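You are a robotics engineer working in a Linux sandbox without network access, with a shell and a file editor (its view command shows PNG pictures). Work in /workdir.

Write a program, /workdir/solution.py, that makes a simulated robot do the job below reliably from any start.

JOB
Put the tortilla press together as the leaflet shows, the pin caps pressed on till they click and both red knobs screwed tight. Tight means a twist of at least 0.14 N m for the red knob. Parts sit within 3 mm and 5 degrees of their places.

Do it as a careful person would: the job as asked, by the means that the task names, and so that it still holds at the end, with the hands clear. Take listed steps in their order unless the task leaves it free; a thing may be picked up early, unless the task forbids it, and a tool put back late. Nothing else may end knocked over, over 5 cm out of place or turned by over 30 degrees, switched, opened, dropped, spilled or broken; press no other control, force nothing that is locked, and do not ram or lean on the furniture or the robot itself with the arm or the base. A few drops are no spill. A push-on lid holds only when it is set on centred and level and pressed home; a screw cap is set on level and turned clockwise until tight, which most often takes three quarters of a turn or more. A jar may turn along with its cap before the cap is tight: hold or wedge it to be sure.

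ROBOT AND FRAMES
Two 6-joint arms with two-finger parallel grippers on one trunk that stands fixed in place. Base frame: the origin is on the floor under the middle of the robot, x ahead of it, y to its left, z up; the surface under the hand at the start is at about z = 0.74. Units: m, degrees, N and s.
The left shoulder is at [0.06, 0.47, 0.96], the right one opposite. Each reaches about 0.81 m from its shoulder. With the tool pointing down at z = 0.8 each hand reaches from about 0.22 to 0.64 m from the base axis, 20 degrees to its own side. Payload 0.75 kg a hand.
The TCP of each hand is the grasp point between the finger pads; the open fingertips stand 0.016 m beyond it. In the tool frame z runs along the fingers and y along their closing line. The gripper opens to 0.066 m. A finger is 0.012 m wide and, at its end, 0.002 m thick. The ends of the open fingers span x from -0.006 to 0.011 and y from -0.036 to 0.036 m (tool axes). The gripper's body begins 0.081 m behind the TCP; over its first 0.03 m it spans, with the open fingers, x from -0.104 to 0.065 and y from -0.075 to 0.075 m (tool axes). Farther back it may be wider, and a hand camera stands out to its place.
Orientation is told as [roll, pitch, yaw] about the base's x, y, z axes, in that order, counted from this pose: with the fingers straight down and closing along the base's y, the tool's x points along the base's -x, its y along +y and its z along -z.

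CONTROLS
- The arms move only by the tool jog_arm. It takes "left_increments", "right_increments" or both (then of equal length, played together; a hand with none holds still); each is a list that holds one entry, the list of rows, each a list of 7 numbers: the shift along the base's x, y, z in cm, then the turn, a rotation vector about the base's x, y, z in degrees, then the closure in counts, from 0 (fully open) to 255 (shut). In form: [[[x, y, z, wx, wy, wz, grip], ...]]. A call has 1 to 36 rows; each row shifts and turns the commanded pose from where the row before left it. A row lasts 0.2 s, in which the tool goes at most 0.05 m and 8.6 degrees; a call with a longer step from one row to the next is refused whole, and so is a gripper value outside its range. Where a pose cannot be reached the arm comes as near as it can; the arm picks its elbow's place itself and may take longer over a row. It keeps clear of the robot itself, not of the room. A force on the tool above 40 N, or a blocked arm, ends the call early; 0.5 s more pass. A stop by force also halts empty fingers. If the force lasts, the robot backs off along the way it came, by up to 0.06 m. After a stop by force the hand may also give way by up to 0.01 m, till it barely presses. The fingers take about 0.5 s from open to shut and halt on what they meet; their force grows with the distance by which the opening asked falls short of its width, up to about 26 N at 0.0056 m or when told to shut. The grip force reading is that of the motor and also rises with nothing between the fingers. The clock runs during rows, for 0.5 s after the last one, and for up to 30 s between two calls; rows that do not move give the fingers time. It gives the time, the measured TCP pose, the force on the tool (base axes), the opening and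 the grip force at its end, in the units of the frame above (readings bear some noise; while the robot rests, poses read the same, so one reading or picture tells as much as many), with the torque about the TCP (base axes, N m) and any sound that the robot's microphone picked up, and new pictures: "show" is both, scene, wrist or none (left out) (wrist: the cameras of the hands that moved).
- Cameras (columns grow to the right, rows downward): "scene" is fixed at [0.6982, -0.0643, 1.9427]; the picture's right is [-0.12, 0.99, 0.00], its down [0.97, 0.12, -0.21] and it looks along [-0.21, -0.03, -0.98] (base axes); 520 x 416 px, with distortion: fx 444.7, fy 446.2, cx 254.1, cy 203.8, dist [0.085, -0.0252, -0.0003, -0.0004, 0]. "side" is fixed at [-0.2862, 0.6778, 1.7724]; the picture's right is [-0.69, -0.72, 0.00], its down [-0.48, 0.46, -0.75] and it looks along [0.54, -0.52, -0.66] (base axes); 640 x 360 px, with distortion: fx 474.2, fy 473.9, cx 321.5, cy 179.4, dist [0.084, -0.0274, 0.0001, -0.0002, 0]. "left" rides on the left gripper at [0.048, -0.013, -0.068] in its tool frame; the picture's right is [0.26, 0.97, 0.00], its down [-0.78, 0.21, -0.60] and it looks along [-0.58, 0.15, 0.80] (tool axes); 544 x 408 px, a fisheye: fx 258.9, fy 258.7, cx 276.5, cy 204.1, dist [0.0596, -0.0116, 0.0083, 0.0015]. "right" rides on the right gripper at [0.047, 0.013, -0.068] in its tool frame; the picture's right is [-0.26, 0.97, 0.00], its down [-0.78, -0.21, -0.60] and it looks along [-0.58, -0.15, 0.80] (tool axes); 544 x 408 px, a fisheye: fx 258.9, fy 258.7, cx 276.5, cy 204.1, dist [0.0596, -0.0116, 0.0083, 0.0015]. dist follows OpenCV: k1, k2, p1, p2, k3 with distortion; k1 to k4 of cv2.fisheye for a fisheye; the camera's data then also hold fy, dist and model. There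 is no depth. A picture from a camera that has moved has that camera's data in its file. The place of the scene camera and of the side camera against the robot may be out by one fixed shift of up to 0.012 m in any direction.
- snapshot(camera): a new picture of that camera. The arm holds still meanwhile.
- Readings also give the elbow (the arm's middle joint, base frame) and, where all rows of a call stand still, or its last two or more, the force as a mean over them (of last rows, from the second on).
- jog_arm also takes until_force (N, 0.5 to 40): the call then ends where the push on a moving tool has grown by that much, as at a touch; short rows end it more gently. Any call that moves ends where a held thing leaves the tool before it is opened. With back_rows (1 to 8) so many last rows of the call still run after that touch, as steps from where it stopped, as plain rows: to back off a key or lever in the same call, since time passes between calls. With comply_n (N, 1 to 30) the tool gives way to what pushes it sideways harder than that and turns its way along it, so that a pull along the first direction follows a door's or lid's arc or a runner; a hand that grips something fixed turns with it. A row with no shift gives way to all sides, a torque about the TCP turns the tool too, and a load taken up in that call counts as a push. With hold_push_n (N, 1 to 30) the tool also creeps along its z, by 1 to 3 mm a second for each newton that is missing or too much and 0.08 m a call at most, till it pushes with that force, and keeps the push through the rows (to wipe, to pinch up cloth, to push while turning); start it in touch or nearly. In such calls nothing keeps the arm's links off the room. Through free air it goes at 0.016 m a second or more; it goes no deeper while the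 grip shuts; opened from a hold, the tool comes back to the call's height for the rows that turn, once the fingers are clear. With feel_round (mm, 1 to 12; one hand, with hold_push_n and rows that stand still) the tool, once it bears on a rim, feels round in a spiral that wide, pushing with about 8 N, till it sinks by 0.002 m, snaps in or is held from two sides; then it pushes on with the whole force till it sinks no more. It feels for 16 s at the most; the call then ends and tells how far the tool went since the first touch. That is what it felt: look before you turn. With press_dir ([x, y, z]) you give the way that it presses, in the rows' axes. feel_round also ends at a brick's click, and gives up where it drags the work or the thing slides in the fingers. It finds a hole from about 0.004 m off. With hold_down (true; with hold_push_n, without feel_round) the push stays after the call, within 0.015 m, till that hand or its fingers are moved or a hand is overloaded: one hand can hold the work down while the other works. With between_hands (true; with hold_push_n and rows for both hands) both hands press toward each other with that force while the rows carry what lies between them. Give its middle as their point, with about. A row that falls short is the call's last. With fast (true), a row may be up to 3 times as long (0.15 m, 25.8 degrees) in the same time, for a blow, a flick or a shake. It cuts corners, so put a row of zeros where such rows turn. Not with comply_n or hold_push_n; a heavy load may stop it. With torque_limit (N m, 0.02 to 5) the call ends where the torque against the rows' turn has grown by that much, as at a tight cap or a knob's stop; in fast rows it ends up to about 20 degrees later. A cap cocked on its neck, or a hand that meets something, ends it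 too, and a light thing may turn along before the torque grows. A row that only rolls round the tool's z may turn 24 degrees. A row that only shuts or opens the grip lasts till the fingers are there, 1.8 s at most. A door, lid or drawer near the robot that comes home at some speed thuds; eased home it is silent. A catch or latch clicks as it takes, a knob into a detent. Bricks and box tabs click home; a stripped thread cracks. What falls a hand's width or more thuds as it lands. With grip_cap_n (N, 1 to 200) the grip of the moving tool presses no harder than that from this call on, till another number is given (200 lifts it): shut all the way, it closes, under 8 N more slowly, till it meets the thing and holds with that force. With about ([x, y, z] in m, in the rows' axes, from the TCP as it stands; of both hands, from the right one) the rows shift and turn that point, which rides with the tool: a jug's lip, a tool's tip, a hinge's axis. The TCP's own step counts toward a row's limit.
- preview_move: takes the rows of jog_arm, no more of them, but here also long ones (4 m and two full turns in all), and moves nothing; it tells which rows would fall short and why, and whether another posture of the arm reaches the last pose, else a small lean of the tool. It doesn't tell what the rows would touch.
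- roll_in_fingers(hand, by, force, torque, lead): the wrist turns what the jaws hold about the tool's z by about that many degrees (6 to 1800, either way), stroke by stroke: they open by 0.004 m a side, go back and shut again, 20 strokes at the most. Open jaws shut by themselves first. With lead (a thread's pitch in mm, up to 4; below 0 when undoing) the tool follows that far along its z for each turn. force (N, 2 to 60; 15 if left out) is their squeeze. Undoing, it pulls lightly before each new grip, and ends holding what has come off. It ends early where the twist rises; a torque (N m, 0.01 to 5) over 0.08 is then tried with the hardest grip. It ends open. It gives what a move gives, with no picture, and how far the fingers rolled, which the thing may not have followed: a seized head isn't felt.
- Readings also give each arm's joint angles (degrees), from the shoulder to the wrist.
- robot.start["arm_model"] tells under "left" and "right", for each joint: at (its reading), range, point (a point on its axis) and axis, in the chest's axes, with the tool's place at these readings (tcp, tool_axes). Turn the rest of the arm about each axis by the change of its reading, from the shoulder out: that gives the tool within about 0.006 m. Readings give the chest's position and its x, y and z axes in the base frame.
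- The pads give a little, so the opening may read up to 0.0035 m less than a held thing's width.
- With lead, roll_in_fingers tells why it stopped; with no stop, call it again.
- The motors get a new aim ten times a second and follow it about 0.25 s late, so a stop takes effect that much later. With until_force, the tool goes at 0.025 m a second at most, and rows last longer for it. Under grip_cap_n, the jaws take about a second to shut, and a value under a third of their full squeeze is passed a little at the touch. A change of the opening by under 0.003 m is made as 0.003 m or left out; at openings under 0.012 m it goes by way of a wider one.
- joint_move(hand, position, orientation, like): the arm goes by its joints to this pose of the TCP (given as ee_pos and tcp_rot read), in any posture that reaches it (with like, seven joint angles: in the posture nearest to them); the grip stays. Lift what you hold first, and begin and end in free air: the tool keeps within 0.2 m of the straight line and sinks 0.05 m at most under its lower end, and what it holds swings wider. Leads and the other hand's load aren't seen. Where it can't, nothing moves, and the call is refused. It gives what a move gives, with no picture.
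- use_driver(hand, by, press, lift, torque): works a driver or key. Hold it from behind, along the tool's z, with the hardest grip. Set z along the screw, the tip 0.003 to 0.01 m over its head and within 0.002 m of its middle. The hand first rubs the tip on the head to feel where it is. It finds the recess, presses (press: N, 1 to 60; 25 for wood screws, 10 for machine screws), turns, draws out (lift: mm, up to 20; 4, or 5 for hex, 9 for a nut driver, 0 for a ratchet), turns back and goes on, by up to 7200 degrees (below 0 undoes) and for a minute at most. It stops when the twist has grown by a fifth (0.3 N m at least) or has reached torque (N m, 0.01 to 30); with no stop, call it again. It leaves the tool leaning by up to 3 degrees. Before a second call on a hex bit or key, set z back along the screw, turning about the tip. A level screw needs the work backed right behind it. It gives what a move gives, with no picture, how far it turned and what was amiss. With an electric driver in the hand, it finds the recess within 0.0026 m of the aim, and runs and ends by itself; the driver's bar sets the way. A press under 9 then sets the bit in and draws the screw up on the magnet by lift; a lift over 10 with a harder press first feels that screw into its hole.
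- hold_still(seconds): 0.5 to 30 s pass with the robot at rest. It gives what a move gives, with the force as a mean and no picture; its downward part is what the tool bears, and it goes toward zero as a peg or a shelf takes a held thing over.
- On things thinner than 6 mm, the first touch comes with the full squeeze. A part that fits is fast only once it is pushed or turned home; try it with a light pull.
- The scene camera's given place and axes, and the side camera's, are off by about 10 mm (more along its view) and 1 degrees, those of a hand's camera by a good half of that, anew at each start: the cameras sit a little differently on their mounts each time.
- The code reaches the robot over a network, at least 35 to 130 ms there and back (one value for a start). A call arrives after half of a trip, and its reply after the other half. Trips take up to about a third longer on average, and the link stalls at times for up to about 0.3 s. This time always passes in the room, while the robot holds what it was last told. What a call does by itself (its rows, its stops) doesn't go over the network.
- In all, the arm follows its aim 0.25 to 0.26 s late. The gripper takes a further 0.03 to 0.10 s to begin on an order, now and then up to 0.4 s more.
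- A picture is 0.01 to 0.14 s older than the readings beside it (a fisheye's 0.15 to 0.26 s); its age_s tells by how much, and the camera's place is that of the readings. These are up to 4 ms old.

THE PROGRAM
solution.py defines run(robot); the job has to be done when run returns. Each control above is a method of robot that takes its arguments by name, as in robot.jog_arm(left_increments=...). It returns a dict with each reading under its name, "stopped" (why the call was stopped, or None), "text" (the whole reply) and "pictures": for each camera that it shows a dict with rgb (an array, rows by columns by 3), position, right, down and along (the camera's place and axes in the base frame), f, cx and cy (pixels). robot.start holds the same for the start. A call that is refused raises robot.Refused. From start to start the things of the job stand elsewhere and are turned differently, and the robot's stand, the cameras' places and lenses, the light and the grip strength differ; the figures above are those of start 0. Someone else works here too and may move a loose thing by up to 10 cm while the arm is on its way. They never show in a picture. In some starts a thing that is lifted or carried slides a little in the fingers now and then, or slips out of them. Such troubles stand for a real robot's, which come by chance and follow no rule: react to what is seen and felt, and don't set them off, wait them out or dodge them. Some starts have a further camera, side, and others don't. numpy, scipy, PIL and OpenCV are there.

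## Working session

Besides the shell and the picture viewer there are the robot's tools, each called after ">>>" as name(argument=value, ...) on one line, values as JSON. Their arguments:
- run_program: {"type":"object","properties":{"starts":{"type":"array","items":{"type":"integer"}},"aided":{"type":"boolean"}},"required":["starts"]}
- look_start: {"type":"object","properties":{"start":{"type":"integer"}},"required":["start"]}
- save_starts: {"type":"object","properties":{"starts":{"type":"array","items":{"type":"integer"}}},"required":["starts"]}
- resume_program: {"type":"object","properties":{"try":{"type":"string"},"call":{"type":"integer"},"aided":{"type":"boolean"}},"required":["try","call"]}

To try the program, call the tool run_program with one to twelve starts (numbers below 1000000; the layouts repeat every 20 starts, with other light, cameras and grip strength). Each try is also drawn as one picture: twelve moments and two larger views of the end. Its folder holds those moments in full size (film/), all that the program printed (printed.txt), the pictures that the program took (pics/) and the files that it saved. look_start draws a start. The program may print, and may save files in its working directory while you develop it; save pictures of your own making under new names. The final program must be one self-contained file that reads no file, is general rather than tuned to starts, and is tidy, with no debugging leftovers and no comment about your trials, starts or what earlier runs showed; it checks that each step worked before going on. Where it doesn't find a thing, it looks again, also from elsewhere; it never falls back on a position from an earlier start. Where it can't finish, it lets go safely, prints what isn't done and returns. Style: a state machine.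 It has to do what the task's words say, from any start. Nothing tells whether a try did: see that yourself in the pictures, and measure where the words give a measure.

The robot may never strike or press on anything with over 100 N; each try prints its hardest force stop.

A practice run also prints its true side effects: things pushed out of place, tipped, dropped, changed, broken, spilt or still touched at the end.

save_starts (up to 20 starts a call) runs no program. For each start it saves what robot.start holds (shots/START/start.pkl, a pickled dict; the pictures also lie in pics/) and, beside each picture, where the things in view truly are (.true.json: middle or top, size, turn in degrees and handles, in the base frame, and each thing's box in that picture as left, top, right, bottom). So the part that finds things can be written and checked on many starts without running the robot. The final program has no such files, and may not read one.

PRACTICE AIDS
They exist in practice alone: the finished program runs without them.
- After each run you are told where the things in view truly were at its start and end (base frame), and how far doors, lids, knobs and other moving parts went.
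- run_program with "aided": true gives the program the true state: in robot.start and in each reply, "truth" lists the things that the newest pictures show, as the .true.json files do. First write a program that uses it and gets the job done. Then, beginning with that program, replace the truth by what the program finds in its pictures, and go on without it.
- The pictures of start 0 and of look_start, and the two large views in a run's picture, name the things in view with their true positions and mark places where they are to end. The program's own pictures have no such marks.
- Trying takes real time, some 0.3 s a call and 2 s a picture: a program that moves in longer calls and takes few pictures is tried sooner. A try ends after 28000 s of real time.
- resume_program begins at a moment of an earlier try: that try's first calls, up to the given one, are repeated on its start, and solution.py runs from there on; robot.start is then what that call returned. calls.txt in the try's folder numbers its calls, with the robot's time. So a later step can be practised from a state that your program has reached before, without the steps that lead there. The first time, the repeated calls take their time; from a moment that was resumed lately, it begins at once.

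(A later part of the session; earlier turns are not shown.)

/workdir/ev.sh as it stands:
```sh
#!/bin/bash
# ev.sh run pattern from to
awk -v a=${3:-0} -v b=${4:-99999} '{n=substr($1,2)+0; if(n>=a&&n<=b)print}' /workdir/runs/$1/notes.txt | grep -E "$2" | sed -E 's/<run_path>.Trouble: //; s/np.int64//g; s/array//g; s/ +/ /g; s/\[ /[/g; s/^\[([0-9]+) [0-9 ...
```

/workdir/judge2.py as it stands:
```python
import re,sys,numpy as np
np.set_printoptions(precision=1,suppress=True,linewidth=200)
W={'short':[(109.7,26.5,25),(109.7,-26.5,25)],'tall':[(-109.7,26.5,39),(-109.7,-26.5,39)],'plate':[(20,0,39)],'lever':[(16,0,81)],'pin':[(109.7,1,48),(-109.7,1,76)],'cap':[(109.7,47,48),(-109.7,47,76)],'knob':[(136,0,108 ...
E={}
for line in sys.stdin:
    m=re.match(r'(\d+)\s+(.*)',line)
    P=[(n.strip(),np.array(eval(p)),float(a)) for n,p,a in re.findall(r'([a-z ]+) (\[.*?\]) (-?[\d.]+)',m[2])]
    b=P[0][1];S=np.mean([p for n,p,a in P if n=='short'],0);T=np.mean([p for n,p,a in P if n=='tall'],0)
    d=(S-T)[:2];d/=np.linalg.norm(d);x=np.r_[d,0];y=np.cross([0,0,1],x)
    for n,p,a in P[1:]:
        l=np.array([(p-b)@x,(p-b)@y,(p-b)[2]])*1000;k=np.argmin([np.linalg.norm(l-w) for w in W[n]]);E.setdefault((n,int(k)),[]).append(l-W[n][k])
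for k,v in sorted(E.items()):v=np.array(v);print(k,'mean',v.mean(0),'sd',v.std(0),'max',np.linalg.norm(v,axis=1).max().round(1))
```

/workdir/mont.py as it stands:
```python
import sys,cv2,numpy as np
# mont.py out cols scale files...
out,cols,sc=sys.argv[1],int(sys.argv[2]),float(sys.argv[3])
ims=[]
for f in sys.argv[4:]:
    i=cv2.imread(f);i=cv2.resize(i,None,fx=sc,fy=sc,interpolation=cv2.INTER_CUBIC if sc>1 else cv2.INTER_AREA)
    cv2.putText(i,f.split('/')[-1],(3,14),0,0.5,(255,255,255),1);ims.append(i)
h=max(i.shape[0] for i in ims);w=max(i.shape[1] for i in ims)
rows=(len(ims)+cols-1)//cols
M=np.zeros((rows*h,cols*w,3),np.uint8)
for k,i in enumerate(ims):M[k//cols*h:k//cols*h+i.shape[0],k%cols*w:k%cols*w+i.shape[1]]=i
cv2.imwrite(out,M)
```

```bash
cd /workdir && for s in 80 81 82 83 85 87 91 94 96 98; do echo "== $s"; W=110 ./ev.sh 035_start$s "left (pin|cap)|examined .*(pin|cap)" | cut -c1-110; done; python3 judge2.py < ends035.txt
```

```text
== 80
449 left pin at [0.5 -2.2 -0. ] rot [-0. 0. -0.] lead [0.5 -2.2 -0. ]
498 left cap at [0.7 -1.6 -0.1] rot [-0.1 -1.2 -0. ] lead [0.7 -1.6 -0.1]
502 left pin at [0.2 -1.4 -0.1] rot [-0. 0. 0.] lead [0.2 -1.4 -0.1]
631 left pin at [-0.6 -1.6 -0. ] rot [-0. -0. 0.] lead [-0.7 -1.6 -0.1]
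697 left cap at [0.1 -2. -0. ] rot [-0. -0.2 0.1] lead [0.1 -2. -0. ]
701 left pin at [-0.1 -1.9 0. ] rot [0. -0. 0.1] lead [-0.2 -1.9 0. ]
1087 examined plate's pin at [1.4 -1.5 -0.2] rot [-2. 0. 0.3] lead [0.9 -1.6 -3.5]
1087 examined plate's cap at [0.6 -0.7 0.1] rot [-0.5 11.7 0.1] lead [0.6 -0.7 0.2]
1093 examined lever's pin at [1. -2.2 -0.1] rot [-1.8 -0. 1.1] lead [-0.8 -2.2 -3. ]
1093 examined lever's cap at [1.4 -2.1 -0. ] rot [-0.4 -9.9 -0.2] lead [1.4 -2.1 0.1]
1117 examined plate's pin at [0.5 -2.1 0. ] rot [-1.5 0. 0.3] lead [-0. -2.1 -2.3]
1117 examined plate's cap at [0.5 -1.2 -0.4] rot [-0.4 10.9 0.1] lead [0.5 -1.2 -0.3]
1123 examined lever's pin at [-0.3 -2.4 -0.1] rot [-1.8 0. 0.9] lead [-1.7 -2.5 -3. ]
1123 examined lever's cap at [-0. -2.1 -0.1] rot [-0.4 -10.4 0. ] lead [-0. -2.1 -0. ]
== 81
394 left pin at [0. -1.2 0. ] rot [-0.1 -0. 0.1] lead [-0.1 -1.2 -0.1]
441 left cap at [0.6 -2.3 -0.1] rot [0. -0.3 -0.1] lead [0.6 -2.3 -0.1]
445 left pin at [0.3 -1.4 0.1] rot [-0.1 -0. 0. ] lead [0.2 -1.4 -0. ]
568 left pin at [0. -2.3 -0.2] rot [0. 0. 0.1] lead [-0.1 -2.3 -0.1]
619 left cap at [-0.5 -0.2 -0. ] rot [-0.1 -0.4 -0. ] lead [-0.5 -0.2 -0. ]
623 left pin at [-0.4 -0.6 0. ] rot [-0. -0. -0.] lead [-0.4 -0.6 -0. ]
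1052 examined plate's pin at [-0. -2.1 -0.2] rot [-0.9 -0. -0.3] lead [0.4 -2.1 -1.6]
1052 examined plate's cap at [0.5 -1.5 -0.7] rot [-0.3 3.7 0.1] lead [0.5 -1.5 -0.7]
1058 examined lever's pin at [-0.1 -0.7 -0.1] rot [-0.8 0. 0.5] lead [-1. -0.8 -1.3]
1058 examined lever's cap at [0.2 -0.2 -0.1] rot [0.3 3.4 -0.1] lead [0.2 -0.2 -0.1]
== 82
497 left pin at [0.8 -1.5 0. ] rot [-0. -0. 0.1] lead [0.7 -1.5 0. ]
552 left cap at [1.1 -2.5 -0. ] rot [0. 0.4 -0.1] lead [1.1 -2.5 -0. ]
556 left pin at [1.2 -0.9 0.1] rot [-0.1 -0. 0.1] lead [1.1 -0.9 -0.1]
666 left pin at [0.3 -1.9 0. ] rot [-0. -0. 0.] lead [0.3 -1.9 0. ]
719 left cap at [-0.7 -0.5 -0. ] rot [-0. -0.3 0.1] lead [-0.6 -0.5 0. ]
723 left pin at [-0.9 -0.9 0.1] rot [-0. -0. 0.] lead [-0.9 -0.9 0.1]
1193 examined plate's pin at [-1. -1.4 0.3] rot [-0.9 -0. -0.2] lead [-0.7 -1.4 -1.1]
1193 examined plate's cap at [-1.4 -1.3 0. ] rot [-0.6 3.7 -0.1] lead [-1.4 -1.3 0.1]
1199 examined lever's pin at [-0. -1.6 -0. ] rot [-0.9 -0. 1.1] lead [-1.9 -1.6 -1.5]
1199 examined lever's cap at [-0.1 -1.3 -0.2] rot [0. 0.1 -0.1] lead [-0.1 -1.3 -0.2]
1230 examined plate's pin at [1.6 -1.5 0.2] rot [-1.6 -0. -0.3] lead [2.1 -1.6 -2.4]
1230 examined plate's cap at [2. -0.8 0.3] rot [-0.4 15.9 -0.1] lead [2. -0.8 0.4]
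1236 examined lever's pin at [0.9 -1. 0. ] rot [-1.3 0. 1.5] lead [-1.5 -1.1 -2. ]
1236 examined lever's cap at [0.7 -1. -0.2] rot [0.2 -6.4 0.1] lead [0.7 -1. -0.3]
1292 examined plate's pin at [-0.5 -2.4 0.1] rot [-2.4 0. -1.6] lead [2.2 -2.6 -3.8]
1292 examined plate's cap at [0.6 -1.1 -0.2] rot [-0.5 5.4 -0.7] lead [0.5 -1.1 -0.1]
1298 examined lever's pin at [-0.1 -0.6 -0.1] rot [-2.2 0. 0.7] lead [-1.2 -0.7 -3.7]
1298 examined lever's cap at [0.3 -0.3 -0.4] rot [-0.2 -8.5 0.2] lead [0.3 -0.3 -0.4]
== 83
442 left pin at [0.9 -2.2 0. ] rot [-0.1 -0. 0.1] lead [0.8 -2.2 -0.1]
492 left cap at [1.1 -1.2 -0. ] rot [0. -1. -0.] lead [1.1 -1.2 -0. ]
496 left pin at [1.1 -0.9 0.1] rot [-0.1 0. -0.1] lead [1.2 -0.9 0. ]
642 left pin at [-0.6 -2. -0.1] rot [0. -0. -0.] lead [-0.6 -2. -0.1]
696 left cap at [-1. -1.1 -0. ] rot [-0.1 1.1 0. ] lead [-1. -1.1 -0. ]
700 left pin at [-0.3 -1.2 0.1] rot [-0.1 -0. 0. ] lead [-0.3 -1.2 0. ]
1087 examined plate's pin at [0.1 -1.5 -0.1] rot [-0.6 0. 0.9] lead [-1.3 -1.5 -1.1]
1087 examined plate's cap at [1.5 -1.2 -0.2] rot [-0.3 -3.7 -0.3] lead [1.4 -1.2 -0.1]
1093 examined lever's pin at [1.3 -0.7 0.3] rot [-0.9 -0. 0.1] lead [1.2 -0.7 -1.1]
1093 examined lever's cap at [1.2 -0.5 -0.2] rot [-0.2 -3.8 0.1] lead [1.2 -0.5 -0.2]
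1125 examined plate's pin at [0.4 -1.9 0.1] rot [-0.9 0. 0.1] lead [0.3 -1.9 -1.3]
1125 examined plate's cap at [1.3 -0.8 -0.2] rot [-0.5 -4.1 -0.6] lead [1.2 -0.8 -0.1]
1131 examined lever's pin at [0.8 -1.5 0.5] rot [-1.3 -0. 0.3] lead [0.3 -1.5 -1.5]
1131 examined lever's cap at [0.8 -0.8 -0.4] rot [-0.5 -9.5 0.1] lead [0.8 -0.8 -0.4]
== 85
345 left pin at [0.1 -1.9 0. ] rot [-0. 0. -0.] lead [0.1 -1.9 -0. ]
395 left cap at [0.1 -1.3 0. ] rot [-0. 0.1 -0. ] lead [0.1 -1.3 0. ]
399 left pin at [-0.1 -1.3 -0.1] rot [-0. -0. -0.] lead [-0.1 -1.3 -0.1]
442 look left cap:0.84/17/0.1 plate:0.86/123/2.5 lever:0.94/188/0.4
443 look left cap:0.84/17/0.6 lever:0.93/189/0.4 plate:0.64/123/1.7
449 look left cap:1.00/10/0.4 cap:0.82/17/0.7 lever:0.91/182/1.0 plate:0.58/121/1.6
455 look left cap:0.83/17/0.4 lever:0.90/181/1.5 plate:0.60/126/1.8
461 look left cap:1.00/10/0.5 cap:0.82/17/0.6 lever:0.90/179/1.1 plate:0.59/125/1.3
468 look left cap:0.81/17/0.4 lever:0.96/159/1.0 plate:0.55/123/1.2
529 left pin at [-0.6 -3.2 -0.2] rot [0. -0. -0.1] lead [-0.5 -3.2 -0.1]
577 left cap at [-0. -1.2 -0.1] rot [-0.1 0.1 0.1] lead [-0. -1.2 -0.1]
581 left pin at [-0.5 -1.3 -0.1] rot [0. -0. -0.] lead [-0.4 -1.3 -0. ]
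1005 examined plate's pin at [0.8 -1.8 0.3] rot [-1.4 0. -0.8] lead [2.1 -1.9 -2. ]
1005 examined plate's cap at [0.8 -1.6 -0.6] rot [-0.2 0.2 -0.1] lead [0.7 -1.6 -0.6]
1011 examined lever's pin at [1. -1.8 -0.2] rot [-0.9 -0. 0.5] lead [0.1 -1.9 -1.6]
1011 examined lever's cap at [1.2 -1.4 -0.1] rot [-0.2 -18.2 0.1] lead [1.3 -1.4 -0.1]
1044 examined plate's pin at [0.2 -2.4 0.3] rot [-1.4 0. -0.5] lead [1.1 -2.4 -2. ]
1044 examined plate's cap at [0.3 -1.5 -0.6] rot [-0.2 0.2 -0.1] lead [0.3 -1.5 -0.5]
1050 examined lever's pin at [-0.3 -1.9 -0.1] rot [-1.7 0. 0.7] lead [-1.5 -2. -2.9]
1050 examined lever's cap at [-0.7 -1.7 -0.4] rot [-0.3 -21.1 0.1] lead [-0.6 -1.7 -0.4]
== 87
419 left pin at [0.3 -2.8 0. ] rot [-0. -0. 0.1] lead [0.2 -2.8 -0. ]
474 left cap at [0.3 -1.3 0.1] rot [-0.1 -1.1 0.1] lead [0.4 -1.3 0.1]
478 left pin at [0.5 -1.7 0.1] rot [-0.1 -0. -0. ] lead [0.5 -1.7 -0. ]
716 left pin at [-0.4 -2. -0.2] rot [0. -0. 0.1] lead [-0.6 -2. -0.1]
774 left cap at [0.2 0.2 0.3] rot [-0.1 0.1 -0.1] lead [0.2 0.2 0.3]
778 left pin at [-1. -0.8 0. ] rot [-0.1 0. 0.2] lead [-1.3 -0.8 -0.1]
1172 examined plate's pin at [0.5 -1.8 -0.2] rot [-0.4 -0. -0.3] lead [0.9 -1.8 -0.9]
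1172 examined plate's cap at [0.7 -1.2 -0.3] rot [-0.3 -0.5 -0.1] lead [0.6 -1.2 -0.2]
1178 examined lever's pin at [0.4 -1.3 -0. ] rot [-0.5 0. 0. ] lead [0.3 -1.3 -0.8]
1178 examined lever's cap at [0.3 -1.5 -0.4] rot [0. -9.2 0. ] lead [0.3 -1.5 -0.4]
== 91
453 left pin at [-0.3 -0.6 0. ] rot [-0. 0. 0.] lead [-0.4 -0.6 -0. ]
500 left cap at [-0.1 -2.6 -0. ] rot [-0. -0.4 0. ] lead [-0.1 -2.6 -0. ]
504 left pin at [0.1 -1.7 0.1] rot [-0. -0. 0.] lead [0. -1.7 0. ]
602 left pin at [-0.9 -1.9 -0. ] rot [-0.1 -0. 0.1] lead [-1.1 -1.9 -0.1]
655 left cap at [-0.2 -0.5 0.1] rot [-0.1 0.4 -0. ] lead [-0.2 -0.5 0.1]
659 left pin at [0.2 -1.3 -0.1] rot [-0.2 -0. 0. ] lead [0.1 -1.3 -0.3]
1040 examined plate's pin at [-0.5 -1.8 0.1] rot [-1.1 -0. 0.1] lead [-0.6 -1.8 -1.7]
1040 examined plate's cap at [-0.6 -0.4 0.3] rot [-0.5 2.2 0.1] lead [-0.6 -0.4 0.3]
1046 examined lever's pin at [0.3 -2.1 0.2] rot [-0.9 0. 0. ] lead [0.2 -2.1 -1.3]
1046 examined lever's cap at [1.4 -1.6 0.1] rot [0.1 -4. 0.2] lead [1.5 -1.6 0.1]
== 94
419 left pin at [0.7 -1.7 -0. ] rot [-0. -0. -0.] lead [0.8 -1.7 -0.1]
477 left cap at [0.9 -1.1 0.2] rot [-0.1 -1.3 -0.1] lead [0.9 -1.1 0.2]
481 left pin at [-0. -1.6 0.1] rot [-0.1 -0. 0.1] lead [-0.2 -1.6 -0. ]
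735 left pin at [-1.3 -2.1 0. ] rot [0. -0. -0.1] lead [-1.1 -2.1 0. ]
799 left cap at [0.3 -1.5 0.1] rot [-0.1 0.5 -0.2] lead [0.2 -1.5 0.1]
803 left pin at [-1.6 -2. 0.3] rot [-0.1 0. 0.1] lead [-1.7 -2. 0.1]
1183 examined plate's pin at [0.5 -1.9 0.2] rot [-1.1 0. 0.2] lead [0.1 -1.9 -1.6]
1183 examined plate's cap at [0.9 -1. -0.4] rot [-0.4 10.1 -0.1] lead [0.9 -1. -0.3]
1189 examined lever's pin at [-0.3 -0.5 -0. ] rot [-1.1 -0. 0.7] lead [-1.5 -0.5 -1.8]
1189 examined lever's cap at [0.2 -0.2 0.2] rot [-0.3 0. -0.3] lead [0.2 -0.2 0.2]
== 96
340 left pin at [-0.4 -2.2 0. ] rot [-0. -0. 0.] lead [-0.5 -2.2 0. ]
391 left cap at [-0.2 -0.9 0. ] rot [-0. 0.2 -0.1] lead [-0.2 -0.9 0. ]
395 left pin at [-0.2 -0.7 0.1] rot [-0. -0. 0.1] lead [-0.3 -0.7 0. ]
504 left pin at [-0.5 -3. 0. ] rot [-0. 0. 0.] lead [-0.5 -3. -0. ]
557 left cap at [-0.2 -0.1 0. ] rot [-0.1 0.9 -0. ] lead [-0.2 -0.1 0. ]
560 left pin at [-0.1 -0.2 -0.1] rot [-0.1 0. -0.1] lead [0.1 -0.2 -0.3]
918 examined plate's pin at [0.2 -1.7 0. ] rot [-1. 0. -0.6] lead [1.2 -1.7 -1.6]
918 examined plate's cap at [0.3 -0.9 -0.2] rot [-0.1 7.3 -0.2] lead [0.3 -0.9 -0.1]
924 examined lever's pin at [-0.3 -2. 0.2] rot [-1.3 -0. 0.3] lead [-0.8 -2. -1.9]
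924 examined lever's cap at [-0.1 -1.8 -0.3] rot [-0.2 10.8 0.2] lead [-0.1 -1.8 -0.3]
== 98
385 left pin at [1. -1.9 0.1] rot [-0. 0. 0.1] lead [0.8 -1.9 0. ]
433 left cap at [0.1 -2.5 -0.1] rot [-0.1 -0.3 0. ] lead [0.1 -2.5 -0.1]
437 left pin at [0.4 -1.6 0. ] rot [-0.1 -0. -0. ] lead [0.4 -1.6 -0.1]
579 left pin at [-1.9 -2.9 0.1] rot [-0. -0. -0.] lead [-1.8 -2.9 0. ]
633 left cap at [-0.5 -2. -0. ] rot [-0. -0.6 -0.1] lead [-0.5 -2. -0. ]
637 left pin at [-0.5 -1.7 0.1] rot [-0. 0. 0.1] lead [-0.7 -1.7 0. ]
1037 examined plate's pin at [0.9 -1.4 0.2] rot [-0.7 -0. -0.5] lead [1.7 -1.4 -1. ]
1037 examined plate's cap at [0.4 -1.1 -0.4] rot [-0.2 -14.4 -0.1] lead [0.4 -1.1 -0.4]
1043 examined lever's pin at [0.5 -1.1 -0.2] rot [-0.8 0. 0.8] lead [-0.7 -1.1 -1.5]
1043 examined lever's cap at [-0.2 -0.6 -0.1] rot [0.2 -11.5 0.2] lead [-0.2 -0.6 -0.1]
('cap', 0) mean [ 0.2 -1.8 -0.1] sd [0.5 0.6 0.3] max 2.5
('cap', 1) mean [ 0.2 -1.4 -0. ] sd [0.8 0.7 0. ] max 2.7
('knob', 0) mean [-0.2 -0.2 -0. ] sd [0.7 1.2 0. ] max 2.6
('knob', 1) mean [ 0.2 -0.6  0. ] sd [1.  0.7 0. ] max 2.3
('lever', 0) mean [ 0.3  0.3 -0. ] sd [0.6 0.7 0. ] max 1.3
('pin', 0) mean [ 0.2 -2.9  0. ] sd [0.4 0.6 0. ] max 3.5
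('pin', 1) mean [ 0.1 -2.5 -0. ] sd [0.6 0.7 0. ] max 3.6
('plate', 0) mean [-0.1 -0.9  0. ] sd [0.7 0.5 0. ] max 1.8
('short', 0) mean [ 0.4 -0.6  0. ] sd [0.4 0.3 0. ] max 1.6
('short', 1) mean [0.2 0.3 0. ] sd [0.4 0.3 0. ] max 1.1
('tall', 0) mean [-0.3 -0.6  0. ] sd [0.5 0.3 0. ] max 1.5
('tall', 1) mean [-0.4  0.2  0. ] sd [0.6 0.4 0. ] max 1.4
```

```bash
cd /workdir && sed -n 1,354p src/f_motion.py
```

```text
# ---------------------------------------------------------------- moving the arms

FULL_OPENING = 0.066
CONTACT = np.array([0.002, 0.0, 0.010])
WALL_X, WALL_Y = 0.93, -0.625


class Trouble(Exception):
    """A step didn't work; the state machine takes stock and tries again."""


def finger_points():
    points = []
    for z in (16, 11, 5, -2, -10, -19, -29, -40, -50, -62, -75):
        back = 16 - z
        low, high = max(-3 - 0.36 * back, -27), min(7.5 + 0.25 * back, 21) + 7 * (-56 < z < -38)
        points += itertools.product(np.linspace(low, high, 3), (0.07 * max(-z, 0), min(2.3 + 0.4 * back, 27)), [z])
    return np.array(points) / 1000


FINGER_POINTS = finger_points()
BODY_BALLS = np.array([(x, y, -89, 18) for x in (-9, 7) for y in range(-63, 64, 18)]
                      + [(-8, 0, z, 36) for z in range(-115, -210, -30)]
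                      + [(x, y, -81, 18) for x in (32, 51) for y in (-12, 12)]
                      + [(x, y, z, 24) for x, z in ((-88, -113), (-82, -124), (-55, -122)) for y in (-12, 12)]) / 1000


def gripper_balls(opening):
    fingers = np.vstack([(FINGER_POINTS + Y * opening / 2) * (1, side, 1) for side in (1, -1)])
    return np.vstack([np.c_[fingers, np.zeros(len(fingers))], BODY_BALLS])


def carried(T, points):
    """Points in each of an array of frames."""
    return points @ T[..., :3, :3].swapaxes(-1, -2) + T[..., None, :3, 3]


class Obstacles:
    """Everything that one arm has to keep clear of."""

    def __init__(self, world, side, ignore=(), other_arm=True, extra=(), only=None):
        self.chain, other, self.walled = world.chains[side], SIDES[side == "left"], only is None
        hands = [world.hands[s] for s in ([side] if other_arm else SIDES)]
        parts = [only] if only else [p for p in world.parts if p.known and p.parent not in hands and p not in ignore]
        self.solids = [(p.shape if p.parent else BERTHS.get(p.kind, p.shape), p.pose()) for p in parts]
        self.solids += list(extra) + world.arm_shapes(other) * other_arm + ROOM * self.walled

    def of_points(self, points, radii=0.0, table=True):
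        """Least clearance, up to 5 cm, in each row of an array of points."""
        gap = np.full(points.shape[:2], 0.09)
        if self.walled:
            gap = np.minimum(np.minimum(WALL_X - points[..., 0], points[..., 1] - WALL_Y), gap)
        if table:
            gap = np.minimum(gap, points[..., 2] - TABLE)
        low, high = points.min((0, 1)), points.max((0, 1))
        for shape, T in self.solids:
            centre, reach = apply(T, shape.bound[:3]), shape.bound[3] + 0.07
            if norm(centre - np.clip(centre, low, high)) < reach:
                apart = points - centre
                near = np.einsum("nmk,nmk->nm", apart, apart) < reach ** 2
                gap[near] = np.minimum(gap[near], shape.distance((points[near] - T[:3, 3]) @ T[:3, :3]))
        return np.minimum((gap - radii).min(1), 0.05)

    def of_arm(self, q, opening, load=None, table=True):
        """Clearance of the arm in each of the postures, with the points of a load in the tool's frame."""
        T, elbow, wrist = self.chain.links(q)
        balls = gripper_balls(opening)
        if load is not None:
            balls = np.vstack([balls, np.c_[load, np.zeros(len(load))]])
        forearm = wrist[:, None] + np.linspace(0.12, 1, 7)[:, None] * (elbow - wrist)[:, None]
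        radii = np.r_[balls[:, 3], [0.036] * 6, 0.06]
        return self.of_points(np.hstack([carried(T, balls[:, :3]), forearm]), radii, table)


def eased(count):
    return (1 - np.cos(np.linspace(0, math.pi, count + 1)[1:])) / 2


class Arm:
    """Moves one arm in joint space, making up for the sag and the friction of its joints."""

    def __init__(self, rig, side):
        self.rig, self.world, self.side = rig, rig.world, side
        self.chain, self.node, self.flange = (d[side] for d in (rig.world.chains, rig.world.hands, rig.world.flanges))
        self.sign = 1 if side == "left" else -1
        self.opening, self.held, self.grasp, self.least_width = FULL_OPENING, None, None, 0.0
        self.home = frame((0.28, 0.4 * self.sign, 0.99), tool_axes(-10 * self.sign, 10))
        self.restart()

    def restart(self, aim=None):
        """The robot has set the commanded pose anew: to this posture, or to about where the arm is."""
        self.aim, self.play, self.strain = self.flange.q if aim is None else aim, np.zeros(6), np.zeros(6)
        self.trim, self.cover = np.zeros((6, 2)), np.tile(np.diag(np.radians([0.2, 0.08]) ** 2), (6, 1, 1))
        self.unsettle(0.5 if aim is None else 0.1)
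        self.take_stock()

    def take_back(self, rows, shortfall):
        """Of these last rows only the first was played, and it fell short by so many metres."""
        twists, T = np.array(rows)[:, :6] * np.repeat((0.01, math.radians(1)), 3), self.chain.pose(self.aim)
        twists[0] *= min(shortfall / (norm(twists[0, :3]) + 1e-6), 1)
        for twist in twists[::-1]:
            T = nudged(T, -twist)
        self.aim = self.chain.solve(T)
        self.take_stock(free=False)

    def unsettle(self, degrees):
        self.cover[:, 0, 0] += np.radians(degrees) ** 2

    def droop(self, q):
        sag, band = self.chain.droop(q)
        return sag + self.trim[:, 0], np.clip(band + self.trim[:, 1], 0.4 * band, 1.7 * band)

    def take_stock(self, free=True):
        """Go on from where the arm has got to. In free air, what a moved joint falls short by tells its sag and its
        friction."""
        self.meant = self.flange.q
        sag, band = self.droop(self.meant)
        miss = self.meant - self.aim - sag + band * self.play
        for j in np.flatnonzero((np.abs(self.play) > 0.99) & (np.abs(miss).max() < 0.08) & free):
            h, cover = np.array([1, -self.play[j]]), self.cover[j] + np.diag(np.radians([0.03, 0.015]) ** 2)
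            gain = cover @ h / (h @ cover @ h + math.radians(0.08 if j < 3 else 0.12) ** 2)
            self.trim[j] = np.clip(self.trim[j] + gain * miss[j], -0.044, 0.044)
            self.cover[j] = cover - np.outer(gain, h @ cover)
        sag, band = self.droop(self.meant)
        self.play = np.clip((self.aim - self.meant + sag) / band, -0.98, 0.98)
        self.strain = (self.aim - self.meant + sag - band * self.play) * (not free)

    def pose(self):
        return self.node.pose()

    def posture(self):
        return self.world.posture(self.side)

    def intended(self):
        return self.chain.pose(self.meant + self.flange.local) @ self.node.local

    def solve(self, T):
        return self.chain.solve(T @ inv(self.node.local))

    def width(self):
        return self.world.state[self.side][1]

    def load(self):
        return apply(self.held.local, self.held.shape.points) if self.held else None

    def row(self, twist=np.zeros(6)):
        closure = round(255 * (1 - min(self.opening / FULL_OPENING, 1)))
        return [float(v) for v in np.r_[twist[:3] * 100, np.degrees(twist[3:])]] + [closure]

    def rows(self, path, force=np.zeros(3), point=CONTACT):
        """Rows that lead through these postures, and wind the joints up to push with a force at a point of the tool."""
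        rows, before = [], self.strain
        for q, share in zip(np.array(path) - self.flange.local, eased(min(len(path), 4)).tolist() + [1] * len(path)):
            strain = before * (1 - share)
            if np.any(force):
                strain += share * force @ self.chain.jacobian(q, apply(self.chain.pose(q), point))[:3] / self.chain.STIFFNESS
            self.play = np.clip(self.play + (q + strain - self.meant - self.strain) / 6e-4, -1, 1)
            sag, band = self.droop(q)
            aim = q + strain - sag + band * self.play
            aim[2] = max(aim[2], self.chain.bend + 0.1)
            twist = twist_to(self.chain.pose(self.aim), self.chain.pose(aim))
            count = math.ceil(max(norm(twist[:3]) / 0.048, norm(twist[3:]) / 0.145, 1))
            rows += [self.row(twist / count)] * count
            self.cover[:, 0, 0] += math.radians(0.15) ** 2 * np.abs(q - self.meant).max()
            self.aim, self.meant, self.strain = aim, q, strain
        return rows

    def follow(self, path, free=True):
        self.rig.play({self: self.rows(path)}, free)

    def push(self, T, force, point=CONTACT, step=0.004):
        """Move in touch with something, pushing with this force."""
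        self.rig.play({self: self.rows(self.straight(T, step), force, point)}, free=False)

    def relax(self, force=np.zeros(3)):
        """Stop pressing, but for this force, so that the hand doesn't jump when it opens."""
        if np.abs(self.strain).max() > 0.002:
            self.rig.play({self: self.rows([self.posture()] * 3, force)}, free=False)

    def roll(self, q, degrees, force=np.zeros(3), free=False):
        """Go to the posture q, but with the last joint at this angle."""
        start = self.meant + self.flange.local
        goal = np.r_[q[:5], math.radians(degrees)]
        path = np.linspace(start, goal, math.ceil(abs(goal[5] - start[5]) / 0.135 + 0.01) + 1)[1:]
        self.rig.play({self: self.rows(path, force)}, free)

    def straight(self, T, step=0.012, strict=True):
        """Postures along the straight way from where the arm is meant to be to the pose T."""
        start, posture = self.intended(), self.meant + self.flange.local
        twist = twist_to(start, T)
        count = math.ceil(max(1.5 * norm(twist[:3]) / step, norm(twist[3:]) / (6 * step), 1))
        path = self.solve(np.array([nudged(start, twist * u) for u in eased(count)]))
        smooth = np.cumprod(np.abs(np.diff(np.vstack([posture, path]), axis=0)).max(1) < 0.8).astype(bool)
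        if strict and (self.chain.margin(path).min() < min(-6, self.chain.margin(posture) - 1) or not smooth.all()):
            raise Trouble(f"the {self.side} hand can't reach along its way")
        return path[smooth] if smooth.any() else posture[None]

    def line(self, T, step=0.012, free=True, strict=True):
        self.follow(self.straight(T, step, strict), free)

    def error(self, T, point=np.zeros(3), slack=np.zeros(3)):
        """How far a point in the tool's frame is from where the pose T puts it; along `slack` it matters less."""
        miss = apply(T, point) - apply(self.pose(), point)
        return norm(miss - 0.65 * (miss @ slack) * slack) + 0.04 * norm(twist_to(self.pose(), T)[3:])

    def settle(self, T, tolerance=0.001, point=np.zeros(3), slack=np.zeros(3), tries=4):
        """Correct until a point in the tool's frame is where the pose T puts it."""
        for _ in range(tries):
            if self.error(T, point, slack) < tolerance:
                break
            if self.error(T, point) > 0.03:
                raise Trouble(f"the {self.side} hand is held up")
            self.line(T)
        note("settled", self.side, _, "%.1f" % (self.error(T, point, slack) * 1000))  #D

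    def between(self, a, b):
        """Postures along the straight way in joint space, at a pace that suits the load."""
        T = self.chain.pose(np.linspace(a, b, 6))
        moves = np.array([twist_to(A, B) for A, B in zip(T, T[1:])])
        pace = 0.8 if self.held else 1.0
        size = max(norm(moves[:, :3], axis=1).max() / 0.04, norm(moves[:, 3:], axis=1).max() / 0.13) * 5
        return a + eased(math.ceil(1.4 * max(size, np.abs(b - a).max() / 0.2) / pace) + 1)[:, None] * (b - a)

    def raised(self, q, height):
        """A posture like q with the wrist at least that high, and drawn in where it wouldn't reach."""
        T = self.chain.pose(q)
        T[2, 3] = max(T[2, 3], TABLE + height)
        wrist = T[:3, 3] - T[:3, 2] * self.chain.hand - self.chain.shoulder
        longest = math.sqrt(max(0.595 ** 2 - wrist[2] ** 2, 0.01))
        T[:2, 3] -= wrist[:2] * max(0, 1 - longest / norm(wrist[:2]))
        return np.clip(self.chain.solve(T), self.chain.LOW, self.chain.HIGH)

    def climb(self, q, count):
        """This posture and so many more, by which the hand rises straight, in a slightly slanting direction."""
        step = np.r_[self.world.rng.normal(size=2) * 0.004, 0.012]
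        postures = [self.chain.solve(shifted(self.chain.pose(q), step * (k + 1))) for k in range(count)]
        return [q, *itertools.takewhile(lambda p: self.chain.margin(p) > 0 and np.abs(p - q).max() < 1, postures)]

    def route(self, goal, opening):
        """A way in joint space that keeps clear of everything, or None."""
        start, obstacles, load = self.posture(), Obstacles(self.world, self.side), self.load()
        ends = obstacles.of_arm(np.array([start, goal]), opening, load)
        ways = [[]] + [[self.raised(start, h), self.raised(goal, h)] for h in (0.1, 0.14, 0.18, 0.22, 0.26, 0.31)]
        for k in range(50):
            height, noise = self.world.rng.uniform(0.12, 0.32), self.world.rng.normal(size=6) * 0.3
            first, last = (self.climb(q, k % 2 * 4) for q in (start, goal))
            middle = [self.raised(q, height) for q in (first[-1], (start + goal) / 2 + noise, last[-1])]
            ways.append(first + middle + last[::-1])
        for margin, vias in itertools.product((0.022, 0.008), ways):
            stops = [start, *vias, goal]
            legs = [self.between(a, b) for a, b in zip(stops, stops[1:]) if np.abs(a - b).max() > 1e-3]
            path = np.vstack([[start], *legs, [goal]])
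            probe = np.vstack([path, (path[1:] + path[:-1]) / 2])
            tips = self.chain.pose(probe)[:, :3, 3]
            needed = np.min([gap - 0.001 + 0.15 * np.maximum(norm(tips - tip, axis=1) - 0.02, 0)
                             for gap, tip in zip(ends, tips[[0, len(path) - 1]])], 0)
            if np.all(obstacles.of_arm(probe, opening, load) > np.minimum(needed, margin)):
                return path[1:]
        return None

    def try_travel(self, T, opening=None):
        """Go to the pose T by a clear way, and tell whether there is one. An empty hand takes the given opening."""
        opening = self.opening if opening is None or self.held else opening
        path = self.route(self.solve(T), max(self.width(), opening))
        if path is not None:
            self.opening = opening
            self.follow(path)
        return path is not None

    def travel(self, T, opening=None):
        if not any(self.try_travel(T, opening) for _ in range(2)):
            raise Trouble(f"no clear way for the {self.side} hand")

    def park(self):
        if self.error(self.home) > 0.03:
            self.travel(self.home, FULL_OPENING)

    def grip(self, opening, most=200):
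        self.opening = opening
        self.rig.play({self: [self.row()] * 3}, free=False, grip_cap_n=most)

    def twist(self):
        """The torque on the tool about the vertical."""
        return self.rig.reply[self.side + "_wrist_torque"][2]


class Rig:
    """The link to the robot: every call's readings and pictures go into the world."""

    def __init__(self, robot):
        self.robot, self.world, self.reply = robot, World(robot.start), robot.start
        self.arms = {s: Arm(self, s) for s in SIDES}
        self.heard, self.in_step, self.stuck = "", False, []

    def call(self, name, **arguments):
        try:
            self.reply = getattr(self.robot, name)(**arguments)
        except self.robot.Refused as refusal:
            raise Trouble(f"the robot refused {name}: {refusal}")
        self.world.set_state(self.world.read_state(self.reply))
        self.heard += str(self.reply.get("heard") or "")
        return self.reply

    def play(self, rows, free=True, **options):
        """Play rows for one arm or both."""
        count = max(len(r) for r in rows.values())
        rows = {arm: r + [arm.row()] * (count - len(r)) for arm, r in rows.items()}
        for first in range(0, count, 36):
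            batch = {arm.side + "_increments": [r[first:first + 36]] for arm, r in rows.items()}
            reply = self.call("jog_arm", **batch, **options)
            shortfall = next((key for key in reply if "out of reach" in key), None)
            if reply["stopped"] or shortfall:
                self.break_off({arm: r[first:] for arm, r in rows.items()}, shortfall)
        for arm in rows:
            arm.take_stock(free)

    def break_off(self, rows, shortfall):
        """A stop sets the commanded poses anew, while a row that falls short leaves them where they have got to."""
        self.in_step, self.stuck = False, list(rows)
        told = re.search(r"row (\d+).*short by ([\d.]+) m", str(self.reply.get(shortfall)))
        for arm in self.arms.values():
            if self.reply["stopped"] or not told:
                arm.restart()
            elif arm in rows:
                arm.take_back(rows[arm][int(told[1]) - 1:], float(told[2]) * (arm.side in shortfall))
        raise Trouble(self.reply["stopped"] or shortfall)

    def push(self, goals):
        """Move arms in touch with something: each to its pose, pushing with its force."""
        paths = {arm: list(arm.straight(T, 0.004)) for arm, (T, _) in goals.items()}
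        count = max(4, *map(len, paths.values()))
        self.play({arm: arm.rows(path + path[-1:] * (count - len(path)), goals[arm][1]) for arm, path in paths.items()}, False)

    def unfold(self):
        """Bring both arms home by their joints, which also makes their commanded poses known."""
        for arm in self.arms.values():
            angles = Rotation.from_matrix(arm.home[:3, :3] @ TOOL_DOWN).as_euler("xyz", degrees=True)
            self.call("joint_move", hand=arm.side, position=arm.home[:3, 3].tolist(), orientation=angles.tolist())
            arm.restart(None if self.reply["stopped"] else arm.chain.solve(arm.home))
        self.in_step = True

    def shoot(self, *cameras):
        """New pictures, taken with the arms at rest."""
        arms = [self.arms[c] for c in cameras if c in SIDES]
        found = {}
        if arms:
            self.play({arm: [arm.row()] for arm in arms}, free=False, show="wrist")
            found.update(self.reply["pictures"])
        for camera in cameras:
            if camera not in found:
                found.update(self.robot.snapshot(camera=camera)["pictures"])
        return [self.world.picture(camera, found[camera]) for camera in cameras]
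```

```bash
cd /workdir && for s in 80 83 85 96; do echo "== $s"; W=100 ./ev.sh 035_start$s "feed|left pin|left cap|press (1.5|0.0)" | awk '/left pin/{c++} c==1||c==3{print}' | cut -c1-150 | head -24; done
```

```text
== 80
449 left pin at [0.5 -2.2 -0. ] rot [-0. 0. -0.] lead [0.5 -2.2 -0. ]
471 feed 0.5 at [0.2 0.2 0. ] rot [0.3 0.2 0.1] lead [0.1 0.2 0.6] [383.964 -13.996]
482 press 1.5 at [-0. 8.6 1.2] rot [0. 0.4 0.5] lead [0.1 8.6 1.2] at [-0.6 0.3 0.2] rot [0.6 0.4 -0
494 press 0.0 at [1. -1.6 0.5] rot [-0.1 0. 0.3] lead [1. -1.6 0.5] at [0.3 -0. 0.2] rot [0.7 0.3 -0
498 left cap at [0.7 -1.6 -0.1] rot [-0.1 -1.2 -0. ] lead [0.7 -1.6 -0.1]
631 left pin at [-0.6 -1.6 -0. ] rot [-0. -0. 0.] lead [-0.7 -1.6 -0.1]
681 press 1.5 at [0.8 7.6 0.2] rot [0.2 0. 0.2] lead [0.8 7.6 0.1] at [0.3 0.8 0.4] rot [-0.3 0.4 -0
694 press 0.0 at [0.8 -1.3 -0.2] rot [0.2 -0.1 0.2] lead [0.9 -1.3 -0.2] at [0.8 0.8 -0.5] rot [-0.5
697 left cap at [0.1 -2. -0. ] rot [-0. -0.2 0.1] lead [0.1 -2. -0. ]
== 83
442 left pin at [0.9 -2.2 0. ] rot [-0.1 -0. 0.1] lead [0.8 -2.2 -0.1]
463 feed 0.5 at [0.9 -0.5 0.8] rot [0. -0.2 0.3] lead [0.4 -0.5 0.8] [394.478 -7.717]
476 press 1.5 at [0.5 7.5 1.5] rot [-0.1 0.1 0.5] lead [0.5 7.5 1.5] at [0.4 -0.1 1.5] rot [0.8 -0.1
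489 press 0.0 at [1.3 -1.3 -0.2] rot [-0.1 -0.4 -0.2] lead [1.3 -1.3 -0.2] at [0.6 -0.4 0.9] rot [0.
492 left cap at [1.1 -1.2 -0. ] rot [0. -1. -0.] lead [1.1 -1.2 -0. ]
642 left pin at [-0.6 -2. -0.1] rot [0. -0. -0.] lead [-0.6 -2. -0.1]
664 feed 0.5 at [-0.5 0.9 -0.2] rot [1.1 -0.1 0.1] lead [-0.7 0.9 1.6] [394.454 -8.346]
680 press 1.5 at [-0.5 10.5 1.2] rot [0.1 -0.1 0.1] lead [-0.5 10.5 1.2] at [-1.9 0.8 0.4] rot [1.2 
693 press 0.0 at [-0.6 -0.8 -1. ] rot [0.1 0.1 0.5] lead [-0.5 -0.8 -1. ] at [-0.1 -1.3 0.3] rot [0.
696 left cap at [-1. -1.1 -0. ] rot [-0.1 1.1 0. ] lead [-1. -1.1 -0. ]
== 85
345 left pin at [0.1 -1.9 0. ] rot [-0. 0. -0.] lead [0.1 -1.9 -0. ]
366 feed 0.5 at [-0.5 -0.8 0.2] rot [0.2 -0. -0.1] lead [-0.4 -0.8 0.6] [388.739 18.143]
379 press 1.5 at [-0.8 8.7 1.3] rot [-0.1 0.3 0.6] lead [-0.7 8.7 1.3] at [-0.5 -0.3 0.2] rot [0.3 -
391 press 0.0 at [0.2 -0.8 0.2] rot [-0.4 0.1 0. ] lead [0.2 -0.8 0.3] at [0. -0.8 0.1] rot [0.4 -0.
395 left cap at [0.1 -1.3 0. ] rot [-0. 0.1 -0. ] lead [0.1 -1.3 0. ]
529 left pin at [-0.6 -3.2 -0.2] rot [0. -0. -0.1] lead [-0.5 -3.2 -0.1]
551 feed 0.5 at [-0.6 -1.1 1. ] rot [0.2 0. 0.4] lead [-1.1 -1.1 1.3] [388.724 17.176]
560 press 1.5 at [0.4 7.7 0.6] rot [0.1 0.3 0.3] lead [0.5 7.7 0.6] at [-0. -0.4 1.2] rot [0.5 -0.1 
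573 press 0.0 at [0.4 -0.1 -0.9] rot [0.1 -0.1 0.2] lead [0.5 -0.1 -0.9] at [1. -0.5 0.5] rot [0.5 -
577 left cap at [-0. -1.2 -0.1] rot [-0.1 0.1 0.1] lead [-0. -1.2 -0.1]
== 96
340 left pin at [-0.4 -2.2 0. ] rot [-0. -0. 0.] lead [-0.5 -2.2 0. ]
364 feed 0.5 at [-0.3 -0.8 0.1] rot [0.7 0.1 0.5] lead [-1.1 -0.8 1.2] [375.448 17.174]
376 press 1.5 at [-0.1 8. 0.7] rot [-0. -0. -0.] lead [-0.1 8. 0.7] at [-0.4 0.5 0.6] rot [0.9 0.1 0
387 press 0.0 at [-0.1 -1. -0.5] rot [-0. 0.2 -0.1] lead [-0.1 -1. -0.5] at [-0.2 -1.4 0.2] rot [0.9
391 left cap at [-0.2 -0.9 0. ] rot [-0. 0.2 -0.1] lead [-0.2 -0.9 0. ]
504 left pin at [-0.5 -3. 0. ] rot [-0. 0. 0.] lead [-0.5 -3. -0. ]
527 feed 0.5 at [0.4 0.3 0.3] rot [-0.5 0.4 0.3] lead [-0. 0.3 -0.5] [376.133 14.882]
541 press 1.5 at [-0.3 7.2 1.5] rot [0.1 -0.2 -0.3] lead [-0.3 7.2 1.5] at [-0.6 0.3 0.8] rot [-0.1 
553 press 0.0 at [-0. 0.5 0.5] rot [0.2 0.1 -0.1] lead [-0. 0.5 0.4] at [-0.2 0.7 0.4] rot [-0.2 0.3
557 left cap at [-0.2 -0.1 0. ] rot [-0.1 0.9 -0. ] lead [-0.2 -0.1 0. ]
```

```bash
cd /workdir && ls runs/035_start96/pics | tail -12; cat crop.py; cat ov.py
```

```text
969_left.json
969_left.png
969_right.json
969_right.png
974_left.json
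974_left.png
974_right.json
974_right.png
975_left.json
975_left.png
975_right.json
975_right.png
import sys,cv2,numpy as np
# crop.py out cols size  file,cx,cy,half[,gamma] ...   (rotated 180 if env ROT)
import os
out,cols,S=sys.argv[1],int(sys.argv[2]),int(sys.argv[3]);ims=[]
for a in sys.argv[4:]:
    t=a.split(',');f=t[0];cx,cy,h=map(float,t[1:4]);g=float(t[4]) if len(t)>4 else 0.7
    i=cv2.imread(f);k=S/(2*h)
    M=np.array([[k,0,S/2-k*cx],[0,k,S/2-k*cy]]);o=cv2.warpAffine(i,M,(S,S),flags=cv2.INTER_CUBIC)
    o=(255*(o/255.)**g).astype(np.uint8)
    st=10 if h<70 else 20
    for v in range(0,640,st):
        x=int(k*(v-cx)+S/2);y=int(k*(v-cy)+S/2)
        if 0<x<S: cv2.line(o,(x,0),(x,5),(255,255,255));cv2.putText(o,str(v),(x-10,16),0,0.35,(0,255,255),1)
        if 0<y<S: cv2.line(o,(0,y),(5,y),(255,255,255));cv2.putText(o,str(v),(6,y+4),0,0.35,(0,255,255),1)
    ims.append(o)
while len(ims)%cols: ims.append(ims[0]*0)
cv2.imwrite(out,np.vstack([np.hstack(ims[r*cols:r*cols+cols]) for r in range(len(ims)//cols)]))
"""ov.py run cols scale n[l|r|s] ... : refit and draw"""
exec(open('/workdir/dev.py').read())
ims=[];VERB[0]=1
for f in ovfiles(sys.argv[1],sys.argv[4:]):
    W,pic=loadov(f);fits=W.observe(pic,sorted(W.parts[1:],key=lambda p:p.parent in W.hands.values()))
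    im=dev_draw(pic,fits,float(sys.argv[3]));cv2.putText(im,os.path.basename(f)[:-4],(5,15),0,0.5,(0,255,255),1);ims.append(im)
tile(ims,int(sys.argv[2]))
```

```bash
cd /workdir && python3 mont.py v/a.png 2 1 runs/035_start96/pics/974_left.png runs/035_start96/pics/974_right.png runs/035_start96/pics/968_left.png runs/035_start96/pics/968_right.png; ls runs/035_start96/pics | tail -30 | grep png
```

```text
804_left.png
804_right.png
811_left.png
811_right.png
959_left.png
959_right.png
965_scene.png
968_left.png
968_right.png
969_left.png
969_right.png
974_left.png
974_right.png
975_left.png
975_right.png
```

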